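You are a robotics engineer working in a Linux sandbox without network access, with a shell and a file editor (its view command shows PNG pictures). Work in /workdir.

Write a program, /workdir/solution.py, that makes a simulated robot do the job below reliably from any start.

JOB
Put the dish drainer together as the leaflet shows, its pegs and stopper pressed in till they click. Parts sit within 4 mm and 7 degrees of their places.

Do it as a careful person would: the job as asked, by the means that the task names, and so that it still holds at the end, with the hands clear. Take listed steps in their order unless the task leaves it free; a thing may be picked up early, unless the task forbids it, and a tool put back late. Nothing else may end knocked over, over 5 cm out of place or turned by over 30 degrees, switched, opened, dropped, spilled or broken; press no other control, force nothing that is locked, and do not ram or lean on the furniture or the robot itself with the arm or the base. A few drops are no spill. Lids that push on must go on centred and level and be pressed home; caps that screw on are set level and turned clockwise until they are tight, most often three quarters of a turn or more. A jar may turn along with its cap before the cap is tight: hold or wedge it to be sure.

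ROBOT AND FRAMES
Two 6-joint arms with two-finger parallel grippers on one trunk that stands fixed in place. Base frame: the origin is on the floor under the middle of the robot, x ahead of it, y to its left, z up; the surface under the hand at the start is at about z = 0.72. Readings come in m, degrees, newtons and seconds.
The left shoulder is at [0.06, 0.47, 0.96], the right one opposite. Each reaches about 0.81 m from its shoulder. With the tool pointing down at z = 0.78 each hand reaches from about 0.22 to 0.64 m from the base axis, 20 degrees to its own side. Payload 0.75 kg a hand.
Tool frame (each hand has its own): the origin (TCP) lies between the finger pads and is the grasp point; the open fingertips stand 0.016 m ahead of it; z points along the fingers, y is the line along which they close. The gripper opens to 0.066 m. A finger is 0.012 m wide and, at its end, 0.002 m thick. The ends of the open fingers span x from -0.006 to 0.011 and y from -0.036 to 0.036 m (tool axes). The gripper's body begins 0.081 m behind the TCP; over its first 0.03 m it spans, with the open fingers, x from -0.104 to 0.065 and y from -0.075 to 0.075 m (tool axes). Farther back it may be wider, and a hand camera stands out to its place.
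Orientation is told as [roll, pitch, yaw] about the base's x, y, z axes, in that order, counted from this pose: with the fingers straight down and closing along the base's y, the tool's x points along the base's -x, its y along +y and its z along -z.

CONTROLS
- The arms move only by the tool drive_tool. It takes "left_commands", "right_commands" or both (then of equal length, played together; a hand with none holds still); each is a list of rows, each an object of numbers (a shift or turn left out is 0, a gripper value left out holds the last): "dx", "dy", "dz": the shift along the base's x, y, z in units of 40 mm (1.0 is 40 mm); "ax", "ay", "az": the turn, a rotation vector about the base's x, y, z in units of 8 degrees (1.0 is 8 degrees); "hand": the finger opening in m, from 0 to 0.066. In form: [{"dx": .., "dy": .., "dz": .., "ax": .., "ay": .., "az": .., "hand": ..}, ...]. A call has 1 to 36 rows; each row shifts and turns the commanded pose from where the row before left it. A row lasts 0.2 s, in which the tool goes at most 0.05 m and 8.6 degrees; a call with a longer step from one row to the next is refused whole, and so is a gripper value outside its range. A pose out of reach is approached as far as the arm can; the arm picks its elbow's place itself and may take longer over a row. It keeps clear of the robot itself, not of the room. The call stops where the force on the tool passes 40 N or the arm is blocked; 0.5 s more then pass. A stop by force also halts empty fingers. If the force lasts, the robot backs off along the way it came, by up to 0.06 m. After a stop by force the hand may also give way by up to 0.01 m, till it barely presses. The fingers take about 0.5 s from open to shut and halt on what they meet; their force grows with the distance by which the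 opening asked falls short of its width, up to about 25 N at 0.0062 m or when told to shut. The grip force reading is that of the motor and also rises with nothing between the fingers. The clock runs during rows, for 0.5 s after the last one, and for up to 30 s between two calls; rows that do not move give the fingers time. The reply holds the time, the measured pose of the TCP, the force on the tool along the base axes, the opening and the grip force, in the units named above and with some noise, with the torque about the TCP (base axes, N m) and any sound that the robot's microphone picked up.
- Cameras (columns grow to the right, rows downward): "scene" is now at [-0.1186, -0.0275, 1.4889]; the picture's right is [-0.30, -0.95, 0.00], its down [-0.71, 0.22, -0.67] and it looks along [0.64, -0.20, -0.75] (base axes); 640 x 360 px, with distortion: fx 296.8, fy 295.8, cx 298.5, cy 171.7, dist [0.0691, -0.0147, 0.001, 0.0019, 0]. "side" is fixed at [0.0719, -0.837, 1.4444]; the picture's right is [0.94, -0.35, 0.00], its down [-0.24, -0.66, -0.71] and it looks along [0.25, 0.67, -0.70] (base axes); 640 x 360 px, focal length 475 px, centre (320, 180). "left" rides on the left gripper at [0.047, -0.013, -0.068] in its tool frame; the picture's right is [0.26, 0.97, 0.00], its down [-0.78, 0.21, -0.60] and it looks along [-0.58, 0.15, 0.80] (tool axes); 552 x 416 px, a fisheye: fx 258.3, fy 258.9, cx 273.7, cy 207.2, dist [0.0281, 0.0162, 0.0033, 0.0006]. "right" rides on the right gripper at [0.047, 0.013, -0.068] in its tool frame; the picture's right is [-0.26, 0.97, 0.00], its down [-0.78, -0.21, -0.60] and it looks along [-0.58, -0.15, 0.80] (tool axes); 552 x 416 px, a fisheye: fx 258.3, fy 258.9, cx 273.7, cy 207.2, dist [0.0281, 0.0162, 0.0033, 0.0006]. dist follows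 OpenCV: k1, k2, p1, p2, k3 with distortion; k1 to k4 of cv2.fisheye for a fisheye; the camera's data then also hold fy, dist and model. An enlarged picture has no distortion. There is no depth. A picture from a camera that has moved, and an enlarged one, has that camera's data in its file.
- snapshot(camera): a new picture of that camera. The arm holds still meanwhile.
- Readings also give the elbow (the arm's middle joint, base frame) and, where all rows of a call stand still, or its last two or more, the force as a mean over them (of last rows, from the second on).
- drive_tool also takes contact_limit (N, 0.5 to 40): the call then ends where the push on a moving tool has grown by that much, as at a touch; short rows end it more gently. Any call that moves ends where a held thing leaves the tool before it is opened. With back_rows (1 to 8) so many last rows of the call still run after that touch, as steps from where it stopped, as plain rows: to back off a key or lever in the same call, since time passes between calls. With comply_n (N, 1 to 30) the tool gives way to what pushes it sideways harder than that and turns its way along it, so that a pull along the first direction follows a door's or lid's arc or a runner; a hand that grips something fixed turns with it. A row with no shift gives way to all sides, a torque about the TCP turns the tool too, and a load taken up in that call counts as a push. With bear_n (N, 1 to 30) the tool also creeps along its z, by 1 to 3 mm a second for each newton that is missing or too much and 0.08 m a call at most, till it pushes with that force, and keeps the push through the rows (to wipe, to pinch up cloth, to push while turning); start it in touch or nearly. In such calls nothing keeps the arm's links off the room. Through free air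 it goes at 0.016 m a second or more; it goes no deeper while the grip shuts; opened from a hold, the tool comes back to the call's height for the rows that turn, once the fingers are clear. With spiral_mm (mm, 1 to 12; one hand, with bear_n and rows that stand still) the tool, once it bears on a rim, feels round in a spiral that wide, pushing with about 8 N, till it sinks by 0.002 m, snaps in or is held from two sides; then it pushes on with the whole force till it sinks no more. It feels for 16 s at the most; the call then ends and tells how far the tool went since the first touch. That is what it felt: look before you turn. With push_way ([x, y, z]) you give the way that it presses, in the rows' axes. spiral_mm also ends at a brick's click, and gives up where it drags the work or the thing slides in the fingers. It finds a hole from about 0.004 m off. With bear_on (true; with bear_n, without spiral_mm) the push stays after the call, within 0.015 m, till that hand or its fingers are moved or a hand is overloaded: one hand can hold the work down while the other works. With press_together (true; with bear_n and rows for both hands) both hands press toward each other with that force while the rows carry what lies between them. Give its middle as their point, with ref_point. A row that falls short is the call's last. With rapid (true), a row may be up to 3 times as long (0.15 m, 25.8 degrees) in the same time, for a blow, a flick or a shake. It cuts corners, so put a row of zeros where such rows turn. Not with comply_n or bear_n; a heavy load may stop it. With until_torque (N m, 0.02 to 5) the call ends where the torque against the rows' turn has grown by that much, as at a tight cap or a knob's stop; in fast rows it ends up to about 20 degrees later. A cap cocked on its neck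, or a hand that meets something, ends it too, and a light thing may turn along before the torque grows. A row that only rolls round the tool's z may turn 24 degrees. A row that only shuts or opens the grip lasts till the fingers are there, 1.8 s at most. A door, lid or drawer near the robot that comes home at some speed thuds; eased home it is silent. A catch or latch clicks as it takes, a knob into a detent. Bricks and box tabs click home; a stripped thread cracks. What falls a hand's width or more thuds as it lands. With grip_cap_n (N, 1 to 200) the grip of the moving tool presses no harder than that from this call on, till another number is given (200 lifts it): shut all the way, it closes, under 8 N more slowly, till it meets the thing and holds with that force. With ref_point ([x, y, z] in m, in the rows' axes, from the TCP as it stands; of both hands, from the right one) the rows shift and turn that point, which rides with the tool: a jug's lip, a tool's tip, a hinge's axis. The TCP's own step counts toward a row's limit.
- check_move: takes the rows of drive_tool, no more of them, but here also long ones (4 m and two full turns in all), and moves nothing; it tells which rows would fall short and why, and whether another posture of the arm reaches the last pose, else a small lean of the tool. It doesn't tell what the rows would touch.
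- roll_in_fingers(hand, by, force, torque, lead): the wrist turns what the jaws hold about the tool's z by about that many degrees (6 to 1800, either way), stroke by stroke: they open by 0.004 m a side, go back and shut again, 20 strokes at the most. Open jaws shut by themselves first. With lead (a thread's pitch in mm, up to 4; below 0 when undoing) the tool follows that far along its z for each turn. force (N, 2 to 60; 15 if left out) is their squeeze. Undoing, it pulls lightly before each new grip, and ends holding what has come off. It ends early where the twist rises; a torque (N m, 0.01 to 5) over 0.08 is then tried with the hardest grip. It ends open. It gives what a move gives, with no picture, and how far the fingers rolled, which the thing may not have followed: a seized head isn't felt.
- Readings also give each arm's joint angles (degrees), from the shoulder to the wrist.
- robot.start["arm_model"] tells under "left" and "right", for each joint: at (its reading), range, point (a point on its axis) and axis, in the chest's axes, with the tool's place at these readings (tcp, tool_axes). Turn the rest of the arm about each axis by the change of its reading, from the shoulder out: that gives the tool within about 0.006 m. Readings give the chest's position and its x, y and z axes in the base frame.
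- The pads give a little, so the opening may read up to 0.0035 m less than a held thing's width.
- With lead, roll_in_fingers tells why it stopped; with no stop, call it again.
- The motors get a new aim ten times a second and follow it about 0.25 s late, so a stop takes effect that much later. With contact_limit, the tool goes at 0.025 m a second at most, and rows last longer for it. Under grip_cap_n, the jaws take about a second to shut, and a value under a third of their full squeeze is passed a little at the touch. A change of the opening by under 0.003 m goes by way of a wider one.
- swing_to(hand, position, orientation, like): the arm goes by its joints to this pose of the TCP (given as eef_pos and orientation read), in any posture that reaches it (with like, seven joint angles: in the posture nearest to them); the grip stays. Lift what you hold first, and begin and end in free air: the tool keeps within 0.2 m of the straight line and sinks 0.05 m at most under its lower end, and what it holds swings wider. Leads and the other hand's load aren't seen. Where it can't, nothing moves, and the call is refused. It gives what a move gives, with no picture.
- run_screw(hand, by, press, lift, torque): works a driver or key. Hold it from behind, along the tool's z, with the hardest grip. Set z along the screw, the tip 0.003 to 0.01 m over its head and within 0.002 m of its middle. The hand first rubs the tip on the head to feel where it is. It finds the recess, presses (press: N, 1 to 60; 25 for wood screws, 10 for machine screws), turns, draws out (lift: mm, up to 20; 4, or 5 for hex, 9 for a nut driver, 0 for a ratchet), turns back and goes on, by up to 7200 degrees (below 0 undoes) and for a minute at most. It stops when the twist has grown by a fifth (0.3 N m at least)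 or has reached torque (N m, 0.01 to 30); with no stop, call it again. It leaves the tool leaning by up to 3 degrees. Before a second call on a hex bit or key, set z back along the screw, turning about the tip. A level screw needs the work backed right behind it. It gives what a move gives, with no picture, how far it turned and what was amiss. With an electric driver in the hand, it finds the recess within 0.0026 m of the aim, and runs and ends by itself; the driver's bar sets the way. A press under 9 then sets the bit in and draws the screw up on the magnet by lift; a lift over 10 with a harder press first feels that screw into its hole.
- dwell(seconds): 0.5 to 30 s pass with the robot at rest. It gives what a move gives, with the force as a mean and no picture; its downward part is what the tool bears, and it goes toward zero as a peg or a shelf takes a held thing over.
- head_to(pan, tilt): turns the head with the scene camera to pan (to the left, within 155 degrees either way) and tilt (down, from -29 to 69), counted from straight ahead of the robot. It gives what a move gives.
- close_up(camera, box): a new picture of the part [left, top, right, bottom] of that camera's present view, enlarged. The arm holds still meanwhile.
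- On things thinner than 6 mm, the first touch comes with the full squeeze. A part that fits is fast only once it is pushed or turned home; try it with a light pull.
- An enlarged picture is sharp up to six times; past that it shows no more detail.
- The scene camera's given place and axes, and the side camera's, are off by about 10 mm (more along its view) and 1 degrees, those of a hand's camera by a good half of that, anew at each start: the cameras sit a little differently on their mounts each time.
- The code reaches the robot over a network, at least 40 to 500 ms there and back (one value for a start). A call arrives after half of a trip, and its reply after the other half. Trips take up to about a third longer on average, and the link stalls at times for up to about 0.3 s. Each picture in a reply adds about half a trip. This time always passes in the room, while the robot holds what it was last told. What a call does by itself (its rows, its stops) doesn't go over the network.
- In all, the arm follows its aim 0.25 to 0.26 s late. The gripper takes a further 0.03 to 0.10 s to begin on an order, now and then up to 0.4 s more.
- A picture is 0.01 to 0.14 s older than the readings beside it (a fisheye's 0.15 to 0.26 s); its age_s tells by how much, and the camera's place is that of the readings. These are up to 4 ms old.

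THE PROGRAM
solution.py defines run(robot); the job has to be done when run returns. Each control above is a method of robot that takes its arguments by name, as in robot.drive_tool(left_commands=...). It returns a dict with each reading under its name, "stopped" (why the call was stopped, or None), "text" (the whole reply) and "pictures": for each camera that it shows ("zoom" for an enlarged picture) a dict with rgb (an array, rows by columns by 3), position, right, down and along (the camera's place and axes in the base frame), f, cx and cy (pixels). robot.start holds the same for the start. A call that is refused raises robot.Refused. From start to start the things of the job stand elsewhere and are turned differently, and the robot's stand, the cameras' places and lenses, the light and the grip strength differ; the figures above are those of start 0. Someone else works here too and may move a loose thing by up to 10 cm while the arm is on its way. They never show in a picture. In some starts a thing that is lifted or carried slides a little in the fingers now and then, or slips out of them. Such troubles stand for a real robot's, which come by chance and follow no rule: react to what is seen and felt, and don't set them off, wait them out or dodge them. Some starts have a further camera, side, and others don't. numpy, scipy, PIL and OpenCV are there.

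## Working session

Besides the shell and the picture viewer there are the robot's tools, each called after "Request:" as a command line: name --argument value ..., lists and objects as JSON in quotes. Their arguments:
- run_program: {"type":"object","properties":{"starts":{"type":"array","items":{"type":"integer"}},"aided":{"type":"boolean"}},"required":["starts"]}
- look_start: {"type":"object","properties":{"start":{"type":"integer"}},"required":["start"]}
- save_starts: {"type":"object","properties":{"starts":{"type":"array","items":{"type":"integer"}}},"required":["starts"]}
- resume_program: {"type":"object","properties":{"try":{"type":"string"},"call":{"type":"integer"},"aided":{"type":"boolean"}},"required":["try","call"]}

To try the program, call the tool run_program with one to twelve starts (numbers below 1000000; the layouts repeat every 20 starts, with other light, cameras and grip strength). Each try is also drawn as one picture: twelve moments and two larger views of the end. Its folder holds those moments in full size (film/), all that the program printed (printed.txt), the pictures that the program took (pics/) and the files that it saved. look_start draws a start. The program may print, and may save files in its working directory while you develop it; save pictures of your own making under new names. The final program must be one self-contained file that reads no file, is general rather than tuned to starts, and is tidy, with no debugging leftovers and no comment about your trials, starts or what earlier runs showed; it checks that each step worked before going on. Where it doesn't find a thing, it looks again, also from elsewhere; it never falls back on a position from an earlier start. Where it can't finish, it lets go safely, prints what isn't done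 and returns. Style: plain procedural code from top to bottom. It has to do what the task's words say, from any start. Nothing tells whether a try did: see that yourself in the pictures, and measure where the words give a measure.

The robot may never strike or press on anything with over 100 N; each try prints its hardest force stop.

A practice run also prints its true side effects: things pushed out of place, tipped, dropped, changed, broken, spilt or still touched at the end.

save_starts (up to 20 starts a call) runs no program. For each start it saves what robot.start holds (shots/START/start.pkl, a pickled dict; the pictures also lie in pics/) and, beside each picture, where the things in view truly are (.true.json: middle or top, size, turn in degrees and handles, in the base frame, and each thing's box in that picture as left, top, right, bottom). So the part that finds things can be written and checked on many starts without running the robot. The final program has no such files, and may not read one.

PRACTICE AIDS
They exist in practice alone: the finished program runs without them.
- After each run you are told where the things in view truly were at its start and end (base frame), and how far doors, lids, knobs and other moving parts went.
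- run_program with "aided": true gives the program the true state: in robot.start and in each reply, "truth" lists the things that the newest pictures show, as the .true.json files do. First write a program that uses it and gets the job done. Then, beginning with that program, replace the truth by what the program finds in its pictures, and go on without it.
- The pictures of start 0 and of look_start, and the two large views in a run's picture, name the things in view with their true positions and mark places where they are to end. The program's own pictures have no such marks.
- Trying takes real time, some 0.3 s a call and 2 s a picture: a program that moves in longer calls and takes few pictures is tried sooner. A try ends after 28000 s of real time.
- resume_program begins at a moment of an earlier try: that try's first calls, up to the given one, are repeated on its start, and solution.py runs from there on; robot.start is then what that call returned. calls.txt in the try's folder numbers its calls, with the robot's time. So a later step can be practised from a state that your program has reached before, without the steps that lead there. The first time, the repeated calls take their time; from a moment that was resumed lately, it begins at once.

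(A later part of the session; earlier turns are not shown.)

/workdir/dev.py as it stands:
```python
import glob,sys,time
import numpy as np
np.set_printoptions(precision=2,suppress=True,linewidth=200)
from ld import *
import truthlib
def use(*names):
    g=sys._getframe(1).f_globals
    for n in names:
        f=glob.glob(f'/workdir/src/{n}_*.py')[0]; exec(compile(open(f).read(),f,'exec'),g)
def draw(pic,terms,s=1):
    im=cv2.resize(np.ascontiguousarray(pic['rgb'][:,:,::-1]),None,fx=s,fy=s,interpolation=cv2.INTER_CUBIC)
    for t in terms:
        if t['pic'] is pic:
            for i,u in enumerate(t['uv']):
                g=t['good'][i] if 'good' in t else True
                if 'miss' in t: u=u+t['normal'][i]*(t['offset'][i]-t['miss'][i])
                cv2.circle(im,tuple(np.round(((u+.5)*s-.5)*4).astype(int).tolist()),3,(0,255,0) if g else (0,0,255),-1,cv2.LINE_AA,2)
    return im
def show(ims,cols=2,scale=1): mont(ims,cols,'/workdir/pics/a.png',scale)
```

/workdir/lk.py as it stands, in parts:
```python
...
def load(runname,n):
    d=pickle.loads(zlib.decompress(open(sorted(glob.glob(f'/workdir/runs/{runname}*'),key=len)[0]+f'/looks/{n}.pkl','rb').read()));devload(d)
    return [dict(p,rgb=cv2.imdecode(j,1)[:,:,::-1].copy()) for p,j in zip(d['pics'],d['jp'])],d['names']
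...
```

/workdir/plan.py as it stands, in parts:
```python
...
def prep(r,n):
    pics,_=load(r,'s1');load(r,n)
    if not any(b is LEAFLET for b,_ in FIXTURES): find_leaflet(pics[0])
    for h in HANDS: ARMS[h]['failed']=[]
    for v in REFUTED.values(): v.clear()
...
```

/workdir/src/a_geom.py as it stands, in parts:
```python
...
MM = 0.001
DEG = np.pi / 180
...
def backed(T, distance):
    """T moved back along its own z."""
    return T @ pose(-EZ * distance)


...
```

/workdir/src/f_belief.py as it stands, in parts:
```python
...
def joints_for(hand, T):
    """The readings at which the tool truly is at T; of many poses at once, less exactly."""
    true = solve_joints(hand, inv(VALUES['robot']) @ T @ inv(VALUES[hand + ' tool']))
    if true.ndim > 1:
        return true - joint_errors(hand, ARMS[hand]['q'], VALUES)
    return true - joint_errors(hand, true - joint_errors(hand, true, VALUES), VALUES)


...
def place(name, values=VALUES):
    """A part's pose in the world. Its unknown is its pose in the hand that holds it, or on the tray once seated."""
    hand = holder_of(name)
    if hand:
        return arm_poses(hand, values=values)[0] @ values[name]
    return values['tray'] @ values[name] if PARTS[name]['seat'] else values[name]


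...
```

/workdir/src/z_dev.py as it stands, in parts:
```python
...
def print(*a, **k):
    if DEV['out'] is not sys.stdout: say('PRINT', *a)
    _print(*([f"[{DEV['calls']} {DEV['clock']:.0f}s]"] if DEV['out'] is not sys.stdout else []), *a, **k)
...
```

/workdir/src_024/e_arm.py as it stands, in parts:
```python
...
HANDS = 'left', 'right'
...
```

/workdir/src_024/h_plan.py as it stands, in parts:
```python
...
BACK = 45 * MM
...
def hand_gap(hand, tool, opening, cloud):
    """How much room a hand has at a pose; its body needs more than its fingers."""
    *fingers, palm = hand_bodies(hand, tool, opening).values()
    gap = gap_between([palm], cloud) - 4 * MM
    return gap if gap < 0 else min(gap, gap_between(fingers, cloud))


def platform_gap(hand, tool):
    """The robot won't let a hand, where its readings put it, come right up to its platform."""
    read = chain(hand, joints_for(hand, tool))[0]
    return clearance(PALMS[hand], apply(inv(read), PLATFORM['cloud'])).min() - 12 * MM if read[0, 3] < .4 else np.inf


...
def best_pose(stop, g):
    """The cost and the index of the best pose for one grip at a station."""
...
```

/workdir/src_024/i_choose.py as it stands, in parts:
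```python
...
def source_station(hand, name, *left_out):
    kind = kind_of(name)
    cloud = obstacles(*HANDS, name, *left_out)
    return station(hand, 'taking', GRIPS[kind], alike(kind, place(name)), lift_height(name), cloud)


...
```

```bash
cd /workdir && cat src/j_act.py
```

```text
# ---------------------------------------------------------------- handling the parts

DOUBTS = (2.5, 5), (6, 10), (12, 18)
COMFORTABLE_REACH, PULL = .56, 43 * MM


def holes_off(pic, name):
    """A rail looks much the same a hole or two farther along; tells by how many holes its belief is off."""
    cameras, bodies = world()
    body, T = bodies.pop(name)

    def merit(k):
        U = T @ pose(EY * k * PITCH)
        result = fit([pic], lambda x: ([cameras[pic['camera']]], [(body, nudged(U, x)), *bodies.values()]),
                     part_spread('rail', U, 1, .7), [0], False)
        return 2 * result['good'][0] - result['seen'][0] + 15 * (k == 0)

    return max(range(-3, 4), key=merit)


def settle(name):
    """Corrects the beliefs by the knowledge that a loose part neither sinks into the ground nor floats."""
    body, T, height = SHAPES[kind_of(name)], place(name), SLOTS[name].start + 2
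    gap = ground_gap(apply(T, body['cloud']))
    gap = gap if gap < 0 else max(0, gap_between([(body, T)], obstacles(*HANDS, name)))
    if MM < abs(gap) < 12 * MM and len(with_holder(kind_of(name), T)) == 1:
        row = STATE['cov'][height].copy()
        gain = row / (row[height] + (1.5 * MM) ** 2)
        VALUES.update(corrected(-gain * gap))
        STATE['cov'] -= np.outer(gain, row)


def see(name, cameras, helpers=(), points=None):
    """Looks at a part and at others that help to judge its place, with ever more doubt about any that is amiss.

    Tells whether the part is where it should be, or at least hidden."""
    pics = [take_picture(camera, corners(name, 25 * MM) if points is None else points) for camera in cameras]
    names = [*helpers, name]
    doubts = {n: list(DOUBTS if n in (name, 'tray') else DOUBTS[:1]) for n in names}
    while True:
        amiss = next((n for n, verdict in absorb(pics, names).items() if verdict == 'amiss'), None)
        if amiss is None:
            break
        if doubts[amiss]:
            doubt_part(amiss, *doubts[amiss].pop(0))
            if PARTS[amiss]['seat']:
                doubt_part('tray', *DOUBTS[0])
        elif amiss == name:
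            return False
        elif names == [amiss, name] and holder_of(name):
            forget('tray')
            raise Trouble('the tray is not where it was')
        else:
            names.remove(amiss)
    if name in loose_parts(*KIT):
        settle(name)
    k = kind_of(name) == 'rail' and 'scene' in cameras and holes_off(pics[cameras.index('scene')], name)
    if k:
        VALUES[name] = VALUES[name] @ pose(EY * k * PITCH)
        doubt_part(name, *DOUBTS[0])
    return not k or absorb(pics, names)[name] != 'amiss'


def see_loose(name, cameras, helpers=()):
    if not see(name, cameras, helpers):
        if not holder_of(name):
            refute(name)
        raise Trouble(f'the {name} is not where it was')


def is_holding(hand):
    arm = ARMS[hand]
    return arm['opening'] > .8 * MM and -5 * MM < arm['opening'] - arm['grip']['width'] < 3.5 * MM


def see_held(hand, cameras, helpers=(), points=None, slip=(.2, .5)):
    name = ARMS[hand]['holds']
    doubt_part(name, *slip)
    if not is_holding(hand) or not see(name, cameras, helpers, points):
        ARMS[hand]['unsure'] = True
        raise Trouble(f'the {name} has slipped in the {hand} hand')


def set_fingers(hand, opening):
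    rows = [dict(hand=min(float(opening), WIDE)), dict(dz=0), dict(dz=0)]
    take_readings(STATE['robot'].drive_tool(**{hand + '_commands': rows}))


def peck(hand, start, goal, back, step):
    """Draws back along a direction, and goes from start to goal so that every joint takes up its play on the way."""
    path = straight_line(hand, start, goal, step)
    change = path[-1] - joints_for(hand, start)
    slack = np.where(change > 0, 1, -1) * np.maximum(.35 * DEG - abs(change), 0)
    first = joints_for(hand, start) - slack
    clear = joints_for(hand, shifted(tool_pose(hand), back * max(0, (start - tool_pose(hand))[:3, 3] @ back)))
    path = path - np.outer(np.clip(1 - np.arange(1, len(path) + 1) / (.5 * len(path)), 0, 1), slack)
    follow(hand, np.vstack([(ARMS[hand]['q'] + clear) / 2, clear, first, first, path]))


def pick_up(hand, name, grip, spin):
    """Takes a part from where it stands, or from the other hand."""
    arm, giver = ARMS[hand], holder_of(name)

    def target():
        return place(name) @ spin @ grip['taking']

    if not giver:
        make_way(hand, [target(), backed(target(), BACK)])
    arm['failed'].append(joints_for(hand, target()))
    arm['grip'] = grip
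    travel(hand, backed(target(), BACK), grip['opening'])
    see_loose(name, [hand, giver or 'scene'], [] if giver else neighbours(name))
    if np.linalg.norm(difference(backed(target(), BACK), tool_pose(hand)) * [1, 1, 1, .1, .1, .1]) > 30 * MM:
        raise Trouble(f'the {name} has been moved')
    if hand_gap(hand, backed(target(), grip['bear']), grip['opening'], obstacles(hand, name)) < -2 * MM:
        raise Trouble(f'there is no room to take the {name} this way')
    glide(hand, backed(target(), 22 * MM))
    see_loose(name, [hand])
    bias = target()[:3, 2] * grip['bear']
    for tolerance in (2, 2.4, 2.8, 4):
        aim = shifted(target(), bias)
        peck(hand, backed(aim, 20 * MM), aim, -aim[:3, 2], 4 * MM)
        bias += .6 * np.clip((target() - tool_pose(hand))[:3, 3], -4 * MM, 4 * MM)
        see_loose(name, [hand])
        miss = difference(inv(target()) @ tool_pose(hand), np.eye(4))
        if abs(miss[:3]).max() < tolerance * MM and np.linalg.norm(miss[3:]) < 1.3 * tolerance * DEG:
            break
    else:
        raise Trouble(f'the {hand} hand does not get to the {name}')
    in_hand, rise = inv(tool_pose(hand)) @ place(name) @ spin, lift_height(name)
    set_fingers(hand, 0)
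    if not is_holding(hand):
        doubt_part(name, *DOUBTS[1])
        raise Trouble(f'the {hand} hand has missed the {name}')
    if giver:
        set_fingers(giver, ARMS[giver]['grip']['opening'])
        ARMS[giver]['holds'] = None
    arm.update(holds=name, unsure=False)
    pads, square = apply(in_hand, grip['point']), turn_between(in_hand[:3, :3] @ grip['across'], EY)
    believe(name, pose(pads * [1, 0, 1], square) @ pose(-pads) @ in_hand, np.zeros((6, 6)))
    doubt_part(name, 1, 2.5)
    if giver:
        glide(giver, backed(tool_pose(giver), BACK), 6 * MM)
    else:
        glide(hand, raised(tool_pose(hand), rise), 4 * MM)
    see_held(hand, [hand])
    arm['failed'].pop()
    STATE['snapped'] = False


def let_go(hand):
    arm = ARMS[hand]
    name, T = arm['holds'], place(arm['holds'])
    set_fingers(hand, arm['grip']['opening'])
    arm['holds'] = None
    believe(name, T, part_spread(kind_of(name), T, 1.2, 2))


def put_down(hand, T):
    """Sets the held part down at a free place."""
    name = ARMS[hand]['holds']
    make_way(hand, [T @ inv(VALUES[name]), raised(T, .08) @ inv(VALUES[name])])
    travel(hand, raised(T, 25 * MM) @ inv(VALUES[name]))
    doubt_part(name, .7, 1.5)
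    see(name, [hand, 'scene'])
    glide(hand, raised(T, -2 * MM) @ inv(VALUES[name]), 2.5 * MM)
    let_go(hand)
    glide(hand, backed(tool_pose(hand), BACK), 6 * MM)
    doubt_part(name, *DOUBTS[0])
    see_loose(name, [hand, 'scene'])


def held_grip(hand):
    return dict(ARMS[hand]['grip'], holding=inv(VALUES[ARMS[hand]['holds']]), cost=0)


def set_aside(hand):
    """Puts the held part down wherever that is easy."""
    name = ARMS[hand]['holds']
    spare = spare_station(hand, [held_grip(hand)], name)
    cost, k = best_pose(spare, 0)
    if cost == np.inf:
        raise Trouble(f'there is no room to put the {name} down')
    put_down(hand, spare['poses'][k])


def hand_over(giver, relay):
    name, taker = ARMS[giver]['holds'], OTHER[giver]
    tool = relay['pose'] @ inv(VALUES[name])
    make_way(giver, [tool])
    travel(giver, tool)
    see_held(giver, [giver, 'scene'], slip=(.7, 1.5))
    pick_up(taker, name, relay['grip'], relay['spin'])


def misfit(name, seat):
    """How far each foot of a part is from where it would be in the seat."""
    kind, T = seat[0], place(name)
    return apply(T, FEET[kind]) - apply(nearest_alike(kind, seat_pose(seat), T), FEET[kind])


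def sits_well(name, seat):
    return (np.linalg.norm(misfit(name, seat), axis=1).max() < 3.2 * MM
            and angle(place(name)[:3, 2], seat_pose(seat)[:3, 2]) < 5.5 * DEG)


def tool_over(name, seat, height):
    """The pose of the tool that has the held part this high over its place in the seat."""
    return raised(nearest_alike(seat[0], seat_pose(seat), place(name)), height) @ inv(VALUES[name])


def push(hand, goal, force):
    """Goes to a pose nearby, and bears straight down with about this force if it is held up."""
    start, q = ARMS[hand]['q'], joints_for(hand, goal)
    step = q - start - jacobian(hand, q)[2] * force / STIFFNESS
    way = np.sign(step) * (abs(step) > .1 * DEG)
    rows = 4 + int(np.linalg.norm(difference(goal, tool_pose(hand))[:3]) / (2.5 * MM))
    send(hand, [start + step * min(1, k / rows) + lead(hand, q, way) for k in range(1, rows + 3)])


def press_home(hand, name, seat):
    """Takes a part that has found its way in down to the bottom, pressing harder only where it sticks."""
    clicks, force, step = seat[0] in ROUND, 1.0, 4 * MM
    height = misfit(name, seat)[:, 2].mean()
    while not STATE['snapped'] and force < (4 if height > DEPTHS[seat[0]] - 3.5 * MM else 16 if clicks else 7):
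        push(hand, tool_over(name, seat, max(height - step, -1.5 * MM)), force)
        sunk = height - misfit(name, seat)[:, 2].mean()
        height -= sunk
        if height < 1.5 * MM and force > 2 and not clicks:
            break
        if sunk < 1.5 * MM or height < 1.5 * MM:
            force += 2
        step = np.clip(2 * sunk, 2.5 * MM, 5 * MM if clicks else 16 * MM)
    relax(hand)
    doubt_part('tray', .3, .5)


def draw_tray_nearer(hand, name, seat):
    """Slides a tray that stands too far off along the board, by the rail that has just gone in."""
    start = tool_pose(hand)
    push(hand, shifted(tool_over(name, seat, 0), -EX * (PULL + VALUES['tray'][0, 3])), 5)
    relax(hand)
    VALUES['tray'] = shifted(VALUES['tray'], (tool_pose(hand) - start)[:3, 3] * [1, 1, 0])
    doubt_part('tray', 4, 6)


def landmarks(seat):
    """What a seat is judged by: the parts that bear it, or else the tray and the far rail."""
    return bearers(seat) if seat[0] == 'hoop' else ['tray', *(bearers(seat) or filter(None, [part_in(('rail', 1))]))]


def steady_slant(hand, point):
    """The way up from a held point along which the arm gives most; coming down along it, the point lands best."""
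    q, to_world = ARMS[hand]['q'], VALUES['robot']
    _, _, points, axes = chain(hand, q)
    motions = np.cross(axes, apply(inv(to_world), point) - points) @ to_world[:3, :3].T
    give = motions[:, 2] / STIFFNESS @ motions
    return np.r_[np.clip(.55 * give[:2] / give[2], -.45, .45), 1]


def insert(hand, name, seat, goal):
    """Brings the held part to its seat, pecks till it finds its way in under the cameras' eyes, and presses it home."""
    kind, arm, depth = seat[0], ARMS[hand], DEPTHS[seat[0]]
    hover = raised(goal, depth + HOVER) @ inv(VALUES[name])

    def round_feet(size):
        return np.vstack([box(p, size) for p in apply(raised(seat_pose(seat), depth + 4 * MM), FEET[kind])])

    def have_a_look(*slip):
        see_held(hand, cameras, landmarks(seat), np.vstack([corners(name, 8 * MM), round_feet((.06, .06, .03))]), slip)
        if hand_gap(hand, tool_over(name, seat, 0), arm['grip']['width'], obstacles(*HANDS, name)) < -2.5 * MM:
            raise Trouble(f'there is no room to seat the {name} as it is held')

    def come_down(height, offset):
        """Gives the miss at the end."""
        touch = shifted(tool_over(name, seat, depth), offset)
        peck(hand, shifted(touch, slant * 12 * MM), shifted(touch, slant * height), EZ, 2 * MM)
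        return misfit(name, seat).mean(0) - EZ * depth - slant * max(height, 0)

    def goes_in():
        for _ in range(2):
            off = misfit(name, seat)
            if not STATE['snapped'] and (off[:, 2].mean() > depth - MM or abs(off[:, :2]).max() > 2.8 * MM):
                return False
            press_home(hand, name, seat)
            if STATE['snapped']:
                return True
            have_a_look(1, 2)
            if kind not in ROUND and misfit(name, seat)[:, 2].max() < 2 * MM:
                return True
        return misfit(name, seat)[:, 2].max() < .45 * depth

    cameras = [hand, 'scene'] + [OTHER[hand]] * watch(OTHER[hand], round_feet((.02, .02, .004)), hover)
    arm['failed'].append(joints_for(hand, hover))
    travel(hand, hover)
    have_a_look(.7, 1.5)
    slant, bias, probe, landings = steady_slant(hand, place(name)[:3, 3]), np.zeros(3), np.zeros(3), []
    for attempt in range(10):
        if kind == 'hoop' or attempt % 2 == 0:
            bias = np.clip(bias - .4 * come_down(4 * MM, bias), -3 * MM, 3 * MM)
            have_a_look(*((.4, 2) if attempt else (.2, .5)))
        landings.append(come_down(-5 * MM, bias + probe) - probe)
        if goes_in():
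            break
        probe = np.clip(RNG.normal(-.7 * np.mean(landings[-4:], 0), .4 * MM), -2 * MM, 2 * MM) * [1, 1, 0]
    else:
        raise Trouble(f'the {name} does not find its way in')
    for _ in range(3 if seat == ('rail', 0) and -VALUES['robot'][0, 3] > COMFORTABLE_REACH else 0):
        if VALUES['tray'][0, 3] > 6 * MM - PULL:
            draw_tray_nearer(hand, name, seat)
            have_a_look(1, 1.5)
            press_home(hand, name, seat)
    leave_in_seat(hand, name, seat, cameras)
    arm['failed'].pop()


def note_seated(name, seat, T):
    PARTS[name]['seat'], STATE['searches'] = seat, 0
    believe(name, inv(VALUES['tray']) @ T, part_spread(seat[0], T, .4, .6))


def leave_in_seat(hand, name, seat, cameras):
    """Lets go of a part, and notes it as seated if it has clicked or is seen to sit well."""
    let_go(hand)
    if seat[0] in ROUND and STATE['snapped']:
        note_seated(name, seat, seat_pose(seat))
    elif seat[0] not in ROUND:
        may_drop = max(0, misfit(name, seat)[:, 2].mean())
        VALUES[name] = raised(VALUES[name], -may_drop / 2)
        doubt(name, pose_spread(EZ * may_drop / 2 / MM, 0))
    glide(hand, backed(tool_pose(hand), BACK), 6 * MM)
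    if not PARTS[name]['seat']:
        see_loose(name, cameras, landmarks(seat))
        if not sits_well(name, seat) or seat[0] in ROUND and misfit(name, seat)[0, 2] > .8 * MM:
            raise Trouble(f'the {name} does not sit well')
        note_seated(name, seat, place(name))
```

```bash
cd /workdir && cat src/c_models.py; grep -v "^\[.*\] \(L[0-9]\|peck\|PECK\|push\|held\|fingers\|slant\)" /tmp/dry7.txt | head -60
```

```text
# ---------------------------------------------------------------- the kit and the hands
# The world frame lies where the tray first stands: x away from the robot, y to its left, z = 0 on the work board.
# A part's origin is the middle of its lower end. Sizes are in mm where they are scaled by MM.

FLOOR, TABLE = 5 * MM, -10 * MM
CHANNELS = np.array([[-78, 40], [22, 40]]) * MM
RECESS, DRAIN = np.array([35.9, -116]) * MM, np.array([-70.1, -116]) * MM
SOCKETS = np.array([[77.9, -40], [77.9, 40], [77.9, 120]]) * MM
PITCH = 34 * MM
HOLES = (np.arange(6) - 2.5) * PITCH


def walls(centre, length, width, thick, top):
    """The four walls round a pocket, and the edges of their top."""
    solids = [box((centre[0] + s * (length + thick) / 2, centre[1], top / 2), (thick, width + 2 * thick, top))
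              for s in (1, -1)]
    solids += [box((centre[0], centre[1] + s * (width + thick) / 2, top / 2), (length + 2 * thick, thick, top))
               for s in (1, -1)]
    return solids, [marks(rounded(length, width, 0, top, centre), STEP, False),
                    marks(rounded(length + 2 * thick, width + 2 * thick, 0, top, centre), STEP, True)]


def collar(centre, outer, inner, top):
    return ([lathe([(outer, 0), (outer, top)], centre, 16)],
            [marks(circle(outer, top, centre), STEP, True), marks(circle(inner, top, centre, 24), LIGHT, False)])


def tray_shape():
    pieces = [walls(c, *np.array([25.15, 221.15, 3.5, 13.5]) * MM) for c in CHANNELS]
    pieces += [walls(RECESS, *np.array([101.2, 57.2, 3.65, 18.9]) * MM)]
    pieces += [collar(DRAIN, *np.array([15.1, 10.35, 13]) * MM)]
    pieces += [collar(c, *np.array([10.5, 6.2, 25]) * MM) for c in SOCKETS]
    rim = walls((0, 0), *np.array([212, 312, 4, 12]) * MM)[0]
    return shape(rim + [s for solids, _ in pieces for s in solids], [e for _, edges in pieces for e in edges])


def stopper_shape(*kinds):
    solids = [lathe(p) * MM for p in ([(8.7, 0), (10.1, 1.5), (10.1, 7)], [(15.25, 7), (15.25, 9.2)],
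                                      [(7.1, 9.2), (7.6, 27), (5.4, 28.7)])]
    return shape(solids, [outline(s, kind, MM) for s in solids for kind in kinds])


def rail_shape(kind=LIGHT):
    solid = box((0, 0, 12), (24, 220, 24)) * MM
    holes = [marks(circle(2.95 * MM, 24 * MM, (0, y), 16), kind, False) for y in HOLES]
    return shape([solid], holes + [outline(solid, WOOD)] * (kind != SPOT))


def hoop_shape(kind=PLAIN):
    a = np.linspace(0, np.pi / 2, 6)
    half = np.vstack([[50, 0, 0], np.c_[26 + 24 * np.cos(a), 0 * a, 71 + 24 * np.sin(a)]]) * MM
    return shape(*tube(np.vstack([half, half[::-1] * [-1, 1, 1]]), 2.5 * MM, kind))


def peg_shape():
    shaft = lathe([(5.8, 0), (5.8, 104.6)]) * MM
    cap = lathe([(6.95, 104.6), (6.95, 119), (5.6, 122.5), (3.2, 123.6)]) * MM
    return shape([shaft, cap], [outline(shaft, WOOD), outline(cap, TEAL)], blur=.15 * MM)


def cup_shape():
    rings = (95.8, 51.8, 5.3, 0), (99.2, 55.2, 7, 1.7), (100, 56, 7, 94.5), (99, 55, 6.5, 95)
    hull = np.vstack([rounded(*ring) for ring in rings]) * MM
    mouth = marks(rounded(94, 50, 4, 95) * MM, LIGHT, False)
    sides = walls((0, 0), *np.array([94, 50, 3, 95]) * MM)[0]
    return dict(shape([hull], [outline(hull, TEAL), mouth], blur=.2 * MM), cloud=shape(sides)['cloud'])


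def divider_shape(kind=PLAIN):
    side = np.vstack([rounded(49, 224, 12, 0)[:12, :2], [[-24.5, 0], [24.5, 0]]])
    solid = np.vstack([np.c_[np.full(len(side), s), side] for s in (1.35, -1.35)]) * MM
    return shape([solid], [outline(solid, kind)])


def finger_shape(side):
    """In the tool frame of a shut hand."""
    tip = [[-3.4, 0, 16], [6.9, 0, 16], [-3.4, 2, 16], [6.4, 2, 16]]
    middle = [[-23.5, 5.57, -40], [17, 5.57, -40], [-16, 26, -40], [18, 26, -40]]
    back = [[x, y, -81] for x in (-30, 24) for y in (5.57, 34)]
    solids = [np.array(s) * [1, side, 1] * MM for s in (tip + middle, middle + back)]
    edges = outline(solids[0], LIGHT, MM)
    edges[:, 12:15] *= -1
    return shape(solids, [edges[edges[:, 2] > -35 * MM]], 8 * MM, slack=1.2 * MM)


def palm_shape(side):
    solids = [box((0, 0, -96), (74, 150, 30)), box((49, 13 * side, -88), (44, 46, 44)),
              box((-62, 0, -138), (86, 50, 64)), box((0, 0, -165), (76, 84, 110))]
    return shape([s * MM for s in solids], step=20 * MM, slack=4 * MM)


SHAPES = dict(tray=tray_shape(), stopper=stopper_shape(TEAL), rail=rail_shape(), hoop=hoop_shape(), peg=peg_shape(),
              cup=cup_shape(), divider=divider_shape())
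SOUGHT = dict({kind: [body] for kind, body in SHAPES.items()}, hoop=[hoop_shape(GREY), SHAPES['hoop']],
              divider=[divider_shape(GREY), SHAPES['divider']], rail=[rail_shape(SPOT), SHAPES['rail']])
DETAILED = dict(stopper=stopper_shape(TEAL, CREASE))
HOLDERS = dict(hoop=shape([box((x, 0, 10), (22, 62, 20)) * MM for x in (50, -50)]),
               peg=shape([lathe([(13.5, 0), (13.5, 20)], n=12) * MM]),
               divider=shape([box((0, 0, 10), (22, 62, 20)) * MM]))
BOARD = shape([box((-40, 0, -5), (330, 780, 10)) * MM], step=.1)
LEAFLET = shape([box((4, 0, 155), (8, 426, 310)) * MM],
                [marks(rounded(303, 420, 0, 0)[:, ::-1] * MM + EZ * 154 * MM, GREY, True, 5 * MM, -EX)], 9 * MM, MM)
GROUND = shape([box((80, 0, -60), (720, 1500, 100)) * MM, BOARD['points']], step=.5)
TRAY_FLOOR = shape([box((0, 0, 0), (.22, .32, 2 * FLOOR))], step=.5)
FINGERS = {side: finger_shape(side) for side in (1, -1)}
PALMS = dict(left=palm_shape(-1), right=palm_shape(1))
PLATFORM = shape([box((145, 0, 825), (56, 1200, 24)) * MM], step=12 * MM, slack=4 * MM)
FOREARM = shape([box((0, 0, 150), (66, 70, 340)) * MM], step=30 * MM, slack=8 * MM)
[0 0s] ===== ('stopper', 0)
[0 0s] PICK right cup 1 cost 0.7 [ 0.  0. 76.] z [ 0.01 -0.   -1.  ] at [-106.03 -372.7     1.06] axis [-0.01  0.    1.  ]
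[5 15s] ===== ('stopper', 0)
[5 15s] SETASIDE right
[5 15s] PUTDOWN right [-135.25 -359.94    1.  ] [0. 0. 1.]
[9 29s] ===== ('stopper', 0)
[9 29s] PICK right cup 1 cost 0.7 [ 0.  0. 76.] z [ 0.  0. -1.] at [-135.25 -359.95   -0.98] axis [-0. -0.  1.]
[14 42s] ===== ('stopper', 0)
[14 42s] SETASIDE right
[14 42s] PUTDOWN right [ -99.22 -460.41   -9.  ] [0. 0. 1.]
[18 55s] ===== ('stopper', 0)
[18 55s] PICK right stopper 1 cost 39.0 [0. 0. 8.] z [-0.29  0.06 -0.96] at [-226.94 -360.29    7.54] axis [-0.91  0.17 -0.39]
[23 70s] ===== ('stopper', 0)
[23 70s] HANDOVER right 35.0 [ 0.  0. 19.]
[31 100s] ===== ('stopper', 0)
[31 100s] PUTDOWN left [-166.49  290.18    1.  ] [0. 0. 1.]
[36 120s] ===== ('stopper', 0)
[36 120s] PICK right stopper 1 cost 10.1 [ 0.  0. 24.] z [ 0.24  0.63 -0.74] at [-166.51  290.24   -0.23] axis [ 0. -0.  1.]
[42 142s] PRINT Trouble: no stopper gets to its seat
[42 142s] RECOVER
[42 142s] ===== ('stopper', 0)
[42 142s] INSERT right stopper 1 z [ 0.67 -0.   -0.74] q [ 51.  32. 121. -94.  32. 137.]
[48 170s] drive_tool HEARD snap STOPPED None
[49 171s] drive_tool HEARD snap STOPPED None
[51 176s] SEATED stopper 1 [0. 0. 0.] tilt [0. 0.] tray [0. 0.] 0.0
[51 176s] ===== ('rail', 0)
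[51 176s] PICK right rail 1 cost 0.6 [ 0.    0.   13.21] z [-0.02  0.17 -0.99] at [-165.91  134.9     0.62] axis [0.01 0.01 1.  ]
[57 200s] ===== ('rail', 0)
[57 200s] INSERT right rail 1 z [ 0.    0.17 -0.98] q [ 48.  49.  72.   8.  52. -47.]
[66 230s] SEATED rail 1 [ 0.  0.  0.  0.  0. -0.] tilt [-0. -0.] tray [0. 0.] 0.0
[66 230s] ===== ('rail', 1)
[66 230s] PICK right rail 2 cost 4.2 [ 0.   30.   13.93] z [ 0.01 -0.29 -0.96] at [-217.71 -159.28    0.12] axis [-0.24 -0.01  0.97]
[71 245s] ===== ('rail', 1)
[71 245s] INSERT right rail 2 z [-0.    0.34 -0.94] q [ 35.  56.  60.  20.  54. 115.]
[81 280s] SEATED rail 2 [-0. -0. -0. -0.  0. -0.] tilt [0. 0.] tray [0. 0.] 0.0
[81 280s] ===== ('hoop', 0)
[81 280s] PICK left hoop 3 cost 2.4 [ 0.  0. 95.] z [ 0.6   0.35 -0.72] at [-83.49 280.34   0.05] axis [ 0.01 -0.    1.  ]
[87 303s] ===== ('hoop', 0)
[87 303s] INSERT left hoop 3 z [ 0.34 -0.6  -0.72] q [-55.  60.  45.  -7.  31. 122.]
[98 343s] SEATED hoop 3 [-0.  0.  0. -0.  0.  0.] tilt [-0. -0.] tray [0. 0.] 0.0
[98 343s] ===== ('hoop', 1)
[98 343s] PICK left hoop 4 cost 1.4 [ 0.  0. 95.] z [ 0.46  0.35 -0.81] at [-44.96 280.47  -0.04] axis [ 0.   -0.01  1.  ]
[103 359s] ===== ('hoop', 1)
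[103 359s] INSERT left hoop 4 z [ 0.34 -0.47 -0.81] q [-55.  57.  48.   1.  40. 119.]
[113 391s] SEATED hoop 4 [-0. -0.  0. -0. -0.  0.] tilt [0. 0.] tray [0. 0.] 0.0
[113 391s] ===== ('hoop', 2)
[113 391s] PICK left hoop 5 cost 0.8 [ 0.  0. 95.] z [-0.32 -0.34 -0.89] at [ -6.51 280.67  -0.03] axis [-0.   -0.01  1.  ]
[118 408s] ===== ('hoop', 2)
[118 408s] INSERT left hoop 5 z [ 0.34 -0.32 -0.88] q [-55.  55.  48.   7.  49. -61.]
[129 448s] SEATED hoop 5 [-0.  0. -0. -0.  0. -0.] tilt [0. 0.] tray [0. 0.] 0.0
[129 448s] ===== ('hoop', 3)
[129 448s] PICK left hoop 6 cost 0.7 [ 0.  0. 95.] z [-0.17 -0.34 -0.93] at [ 31.87 280.9   -0.02] axis [ 0.01 -0.01  1.  ]
[134 466s] ===== ('hoop', 3)
[134 466s] INSERT left hoop 6 z [ 0.34 -0.16 -0.93] q [-55.  54.  48.  12.  58. -61.]
[144 498s] SEATED hoop 6 [-0.  0.  0. -0.  0.  0.] tilt [ 0. -0.] tray [0. 0.] 0.0
[144 498s] ===== ('hoop', 4)
[144 498s] PICK left hoop 2 cost 0.4 [ 0.  0. 95.] z [ 0.16  0.18 -0.97] at [ 69.1  280.75  -0.02] axis [ 0.01 -0.01  1.  ]
[149 514s] ===== ('hoop', 4)
[149 514s] INSERT left hoop 2 z [ 0.17 -0.17 -0.97] q [-50.  52.  51.   1.  63. -51.]
[159 545s] SEATED hoop 2 [-0.  0. -0. -0.  0. -0.] tilt [ 0. -0.] tray [0. 0.] 0.0
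```

```bash
cd /workdir && ls shots | head -50 | tr '\n' ' '; ls worlds; ls runs | tr '\n' ' '; ls shots/7 shots/7/pics 2>/dev/null; cat plan.py; cat lk.py
```

```text
0 1 10 11 12 13 14 15 16 17 18 19 2 220 222 227 236 3 4 5 6 7 8 9 0.pkl
1.pkl
10.pkl
12.pkl
14.pkl
16.pkl
19.pkl
2.pkl
3.pkl
7.pkl
8.pkl
9.pkl
002_start3 003_start3 004_start0 005_start12 006_start0 006_start1 006_start3 007_start21 007_start22 007_start23 007_start27 007_start30 007_start32 008_start41 009_start20 009_start24 009_start25 009_start26 009_start28 009_start29 009_start31 010_start33 010_start34 010_start35 010_start36 010_start37 010_start38 010_start39 011_start42 012_start42 013_start42 014_start42 015_start1 016_start102 016_start103 016_start107 016_start108 016_start109 016_start110 016_start112 016_start114 016_start116 016_start119 017_start200 017_start201 018_start220 018_start221 018_start222 018_start223 018_start227 018_start228 018_start229 018_start230 018_start232 018_start234 018_start236 018_start239 020_start220 021_start220 022_start223 022_start227 023_start240 023_start241 023_start242 023_start243 023_start247 023_start248 023_start249 023_start250 023_start252 023_start254 023_start256 023_start259 024_start11 024_start12 024_start13 024_start14 024_start15 024_start19 024_start2 024_start222 024_start3 024_start4 024_start5 024_start6 shots/7:
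pics
start.pkl

shots/7/pics:
000_left.json
000_left.png
000_left.true.json
000_right.json
000_right.png
000_right.true.json
000_scene.json
000_scene.png
000_scene.true.json
000_side.json
000_side.png
000_side.true.json
# python plan.py RUN look kind [idx] : planner on a logged state
from lk import *
import lk
G=vars(lk)
def prep(r,n):
    pics,_=load(r,'s1');load(r,n)
    if not any(b is LEAFLET for b,_ in FIXTURES): find_leaflet(pics[0])
    for h in HANDS: ARMS[h]['failed']=[]
    for v in REFUTED.values(): v.clear()
if __name__=='__main__':
    prep(sys.argv[1],sys.argv[2])
    for k in sys.argv[3:]:
        seat=next(s for s in SEATS if s[0]==k and not part_in(s))
        names=loose_parts(k)
        for n in names:
            others=[m for m in names if m!=n]
            lp=G['loose_parts'];G['loose_parts']=lambda *a:[n]
            t0=time.time()
            try: choose_pickup(seat)
            except Trouble as e: G['_print'](n,e); PARTS[n]['known']=True
            G['loose_parts']=lp;G['_print']('time',round(time.time()-t0,1))
# python lk.py RUN n1 n2 ... : redo logged looks and draw them
from dev import *
import zlib
def run(r): pass
use(*[f[4] for f in sorted(glob.glob('src/[a-y]_*.py'))],'z')
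DEV['save']=False
def load(runname,n):
    d=pickle.loads(zlib.decompress(open(sorted(glob.glob(f'/workdir/runs/{runname}*'),key=len)[0]+f'/looks/{n}.pkl','rb').read()));devload(d)
    return [dict(p,rgb=cv2.imdecode(j,1)[:,:,::-1].copy()) for p,j in zip(d['pics'],d['jp'])],d['names']
def redo(runname,n,W=640):
    pics,names=load(runname,n);DEV['n']=n-1;keep=[]
    global _match
    m0=_match
    def m(p,nm): r=m0(p,nm);keep.append(r);return r
    _match=m;absorb(pics,names);_match=m0
    ims=[]
    for p in pics:
        s=min(W/p['rgb'].shape[1],W*.75/p['rgb'].shape[0]) if p['rgb'].shape[1]<900 else 1
        im=draw(p,keep[0]['terms'],s);cv2.putText(im,f"{n} {p['camera']}",(3,14),0,.5,(0,255,255),1);ims.append(im)
    return ims
if __name__=='__main__':
    ims=[i for n in sys.argv[2:] for i in redo(sys.argv[1],int(n))]
    show(ims,min(3,len(ims)))
import builtins;P=builtins.print
```

```bash
cd /workdir && python - <<'E'
import json
for s in (7,227,10):
    for t in json.load(open(f'shots/{s}/pics/000_scene.true.json')) if isinstance(json.load(open(f'shots/{s}/pics/000_scene.true.json')),list) else json.load(open(f'shots/{s}/pics/000_scene.true.json')).get('things',[]):
        if 'stopper' in t['name'] or 'cup' in t['name']: print(s,t)
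E
grep -v "^\[.*\] \(L[0-9]\|peck\|PECK\|push\|held\|fingers\|slant\)" runs/023_start247/out.txt | head -24;  grep -v "^\[.*\] \(L[0-9]\|peck\|PECK\|push\|held\|fingers\|slant\)" runs/023_start250/out.txt | head -14
```

```text
7 {'name': 'cutlery cup', 'centre': [0.379, -0.453, 0.777], 'size': [0.056, 0.1, 0.095], 'yaw': -155.0, 'tilt': 0, 'foot_top_z': [0.73, 0.825], 'box': [330, 171, 358, 207]}
7 {'name': 'cup divider', 'centre': [0.435, -0.325, 0.786], 'size': [0.049, 0.003, 0.112], 'yaw': -90.0, 'tilt': 0, 'foot_top_z': [0.73, 0.842], 'box': [303, 177, 315, 195]}
7 {'name': 'drain stopper', 'centre': [0.245, -0.438, 0.732], 'size': [0.031, 0.031, 0.029], 'yaw': -59.0, 'tilt': 114, 'foot_top_z': [0.708, 0.757], 'box': [353, 219, 360, 228]}
227 {'name': 'cutlery cup', 'centre': [0.379, -0.453, 0.777], 'size': [0.056, 0.1, 0.095], 'yaw': -155.0, 'tilt': 0, 'foot_top_z': [0.73, 0.825], 'box': [389, 141, 432, 181]}
227 {'name': 'cup divider', 'centre': [0.435, -0.325, 0.786], 'size': [0.049, 0.003, 0.112], 'yaw': -90.0, 'tilt': 0, 'foot_top_z': [0.73, 0.842], 'box': [358, 138, 378, 158]}
227 {'name': 'drain stopper', 'centre': [0.245, -0.438, 0.732], 'size': [0.031, 0.031, 0.029], 'yaw': -59.0, 'tilt': 114, 'foot_top_z': [0.708, 0.757], 'box': [411, 198, 422, 209]}
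10 {'name': 'cutlery cup', 'centre': [0.523, -0.404, 0.773], 'size': [0.056, 0.1, 0.095], 'yaw': 72.0, 'tilt': 8, 'foot_top_z': [0.72, 0.826], 'box': [436, 119, 475, 164]}
10 {'name': 'cup divider', 'centre': [0.485, -0.225, 0.786], 'size': [0.049, 0.003, 0.112], 'yaw': -90.0, 'tilt': 0, 'foot_top_z': [0.73, 0.842], 'box': [388, 131, 412, 151]}
10 {'name': 'drain stopper', 'centre': [0.296, -0.337, 0.732], 'size': [0.031, 0.031, 0.029], 'yaw': -108.0, 'tilt': 113, 'foot_top_z': [0.707, 0.758], 'box': [430, 203, 443, 213]}
[0 0s] SWING left [  63.72 -459.32  -85.61    0.41    0.55   -0.05] False
[1 2s] SWING right [ 60.39 376.01 -37.78  -0.4    0.51   0.08] False
[15 6s] survey 1
[15 6s] surveyed; missing []
[29 78s] ===== ('stopper', 0)
[33 78s] PICK right stopper 1 cost 49.9 [0. 0. 8.] z [-0.07 -0.11 -0.99] at [-227.09 -359.95    8.16] axis [-0.8   0.05 -0.6 ]
[43 113s] ===== ('stopper', 0)
[43 113s] PUTDOWN right [-156.65 -202.8    18.63] [-0.72 -0.57 -0.39]
[51 147s] ===== ('stopper', 0)
[55 147s] PICK right stopper 1 cost 12.5 [0. 0. 8.] z [ 0.48  0.05 -0.88] at [-158.35 -205.02   20.38] axis [-0.71 -0.57 -0.42]
[65 184s] ===== ('stopper', 0)
[65 184s] PUTDOWN right [-157.23 -139.12    7.38] [-0.41 -0.6   0.68]
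[73 230s] ===== ('stopper', 0)
[77 230s] PICK right stopper 1 cost 0.6 [ 0.  0. 19.] z [ 0.08  0.59 -0.81] at [-156.13 -138.9    10.14] axis [-0.37 -0.62  0.69]
[87 250s] ===== ('stopper', 0)
[87 250s] INSERT right stopper 1 z [-0.2  -0.22 -0.96] q [39. 48. 74. -4. 76. -1.]
[98 277s] drive_tool HEARD snap STOPPED None
[101 283s] SEATED stopper 1 [0. 0. 0.] tilt [0. 0.] tray [0. 0.] 0.0
[101 283s] ===== ('rail', 0)
[104 283s] PICK right rail 2 cost 0.7 [ 0.   15.   13.21] z [-0.01  0.17 -0.99] at [-165.92  134.95    0.75] axis [-0.  0.  1.]
[114 300s] ===== ('rail', 0)
[114 300s] INSERT right rail 2 z [ 0.    0.18 -0.98] q [ 47.  48.  74.   8.  52. -44.]
[136 329s] SEATED rail 2 [-0.  -0.4  0.3  0.2 -0.4 -0.1] tilt [0.4 0.1] tray [-0.  0.] 0.1
[136 329s] ===== ('rail', 1)
[0 0s] SWING left [ -10.79 -446.13    8.7     0.55    0.43   -0.15] False
[1 2s] SWING right [ -1.42 468.3    0.62  -0.64   0.5    0.15] False
[15 6s] survey 1
[15 6s] surveyed; missing []
[29 82s] ===== ('stopper', 0)
[33 82s] PICK right stopper 1 cost 13.1 [0. 0. 8.] z [-0.05  0.04 -1.  ] at [-224.15 -358.65    4.59] axis [-0.79 -0.03 -0.61]
[43 110s] ===== ('stopper', 0)
[43 110s] HANDOVER right 8.5 [ 0.  0. 24.]
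[57 151s] ===== ('stopper', 0)
[57 151s] INSERT left stopper 1 z [ 0.31 -0.5  -0.81] q [-53.  64.  46.  -7.  33.  13.]
[74 187s] drive_tool HEARD snap STOPPED None
[77 193s] SEATED stopper 1 [0. 0. 0.] tilt [0. 0.] tray [ 0.1 -0. ] -0.0
[77 193s] ===== ('rail', 0)
[80 193s] PICK left rail 1 cost 0.7 [ 0.    0.   13.21] z [-0.06 -0.16 -0.99] at [-190.24   80.33   -1.78] axis [-0.01 -0.    1.  ]
```

View /workdir/shots/7/pics/000_scene.png

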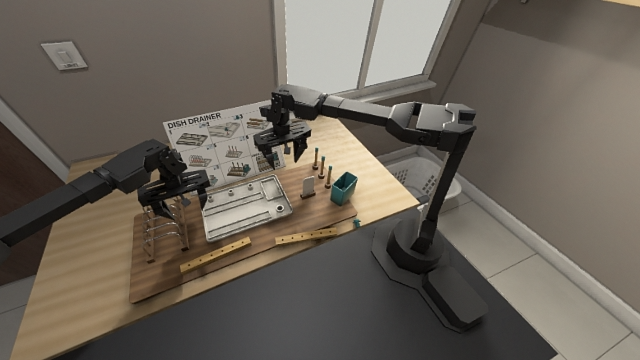

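```bash
cd /workdir && sed -n 1,45p runs/023_start247/out.txt | cut -c1-170; cat > t1.py <<'E'
from plan import *
import sys
prep(sys.argv[1],sys.argv[2])
n='stopper 1'
P(place(n)[:3,3]/MM,place(n)[:3,2])
for h in HANDS:
    s=source_station(h,n)
    own=np.array([g['cost'] for g in s['grips']])
    b=own+s['cost'].min(1)
    P(h,'finite',np.isfinite(b).sum(),'min',b.min())
    for g in np.argsort(b)[:30]:
        if np.isfinite(b[g]):
            c,k=best_pose(s,g)
            k0=np.argmin(s['cost'][g]);T=s['tools'][g,k0];gr=s['grips'][g]
            P(g,gr['point']/MM,round(b[g],1),round(c+own[g],1),'z',T[:3,2],'q',(joints_for(h,T)/DEG).round(),'plat',round(platform_gap(h,T)/MM,1),round(platform_gap(h,backed(T,BACK))/MM,1),'gap',[round(hand_gap(h,U,w,s['cloud'])/MM,1) for U,w in ((T,gr['opening']),(T,gr['width']),(backed(T,BACK),gr['opening']))])
E

```

```text
[0 0s] SWING left [  63.72 -459.32  -85.61    0.41    0.55   -0.05] False
[1 2s] SWING right [ 60.39 376.01 -37.78  -0.4    0.51   0.08] False
[15 6s] survey 1
[15 6s] L1 s:tray=350/350 odd 1.4   0.1s
[15 6s] surveyed; missing []
[17 44s] L2 l:leftfinger1=123/123 l:leftfinger-1=121/123 odd 2.4 l0.0mm/0.00  0.2s
[17 44s] L3 l:tray=337/350 odd 1.6 l17.1mm/2.38  0.2s
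[19 48s] L4 l:leftfinger1=119/123 l:leftfinger-1=119/123 odd 0.7 l0.3mm/0.06  0.1s
[19 48s] L5 l:tray=350/350 odd 1.1 l3.1mm/0.71  0.1s
[21 53s] L6 l:leftfinger1=123/123 l:leftfinger-1=107/110 odd 2.1 l0.6mm/0.25  0.1s
[21 53s] L7 l:tray=341/350 odd 0.3 l1.4mm/0.18  0.1s
[24 64s] L8 r:rightfinger1=117/123 r:rightfinger-1=119/123 odd 1.2 r0.0mm/0.00  0.1s
[24 64s] L9 r:tray=332/350 odd 2.2 r14.8mm/3.17  0.2s
[26 68s] L10 r:rightfinger1=121/123 r:rightfinger-1=122/123 odd 0.7 r0.3mm/0.10  0.1s
[26 68s] L11 r:tray=331/350 odd 0.9 r0.5mm/0.57  0.1s
[28 72s] L12 r:rightfinger1=99/123 r:rightfinger-1=121/123 odd 0.7 r0.5mm/0.15  0.1s
[28 72s] L13 r:tray=320/350 odd 1.1 r1.0mm/1.18  0.1s
[29 78s] ===== ('stopper', 0)
[30 78s] L14 s:cup1=263/350 odd 0.1   0.1s
[31 78s] L15 s:rail1=340/350 odd 0.3   0.1s
[32 78s] L16 s:rail2=347/350 odd 0.3   0.1s
[33 78s] L17 s:stopper1=130/140 odd 0.4   0.1s
[33 78s] PICK right stopper 1 cost 49.9 [0. 0. 8.] z [-0.07 -0.11 -0.99] at [-227.09 -359.95    8.16] axis [-0.8   0.05 -0.6 ]
[36 100s] L18 r:stopper1=55/155 s:cup1=9/9 s:rail1=160/161 s:stopper1=102/104 odd 1.8 r2.2mm/0.46 cup 1:HIDDEN 1.7s
[38 104s] L19 r:stopper1=65/158 odd 1.1 r0.1mm/0.04 stopper 1:AMISS 0.2s
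[38 104s] L20 r:stopper1=128/165 odd 2.2 r0.2mm/0.05  0.1s
[39 108s] peck [ 0.81 -0.68  0.26]
[40 108s] L21 r:stopper1=157/166 odd 2.6 r2.2mm/0.24  0.1s
[41 110s] fingers right 0 -> 29.0
[43 113s] L22 r:stopper1=130/134 odd 1.5 r0.2mm/0.04  0.1s
[43 113s] held 
[43 113s] ===== ('stopper', 0)
[43 113s] PUTDOWN right [-156.65 -202.8    18.63] [-0.72 -0.57 -0.39]
[46 138s] L23 r:stopper1=134/134 s:stopper1=72/84 odd 0.6 r1.3mm/0.23  0.2s
[48 144s] fingers right 44 -> 43.9
[51 147s] L24 r:stopper1=148/152 s:stopper1=142/162 odd 1.0 r1.0mm/0.34  0.2s
[51 147s] ===== ('stopper', 0)
[52 147s] L25 s:cup1=264/350 odd 0.2   0.2s
[53 147s] L26 s:rail1=335/350 odd 0.4   0.1s
[54 147s] L27 s:rail2=348/350 odd 0.2   0.1s
[55 147s] L28 s:stopper1=140/162 odd 0.5   0.1s
[55 147s] PICK right stopper 1 cost 12.5 [0. 0. 8.] z [ 0.48  0.05 -0.88] at [-158.35 -205.02   20.38] axis [-0.71 -0.57 -0.42]
[58 173s] L29 r:rail1=15/15 r:stopper1=126/153 s:rail1=267/279 odd 2.7 r10.5mm/2.51  0.7s
[60 176s] L30 r:stopper1=120/146 odd 0.8 r1.0mm/0.17  0.1s
[61 180s] peck [-0.63  1.13  0.58]
```

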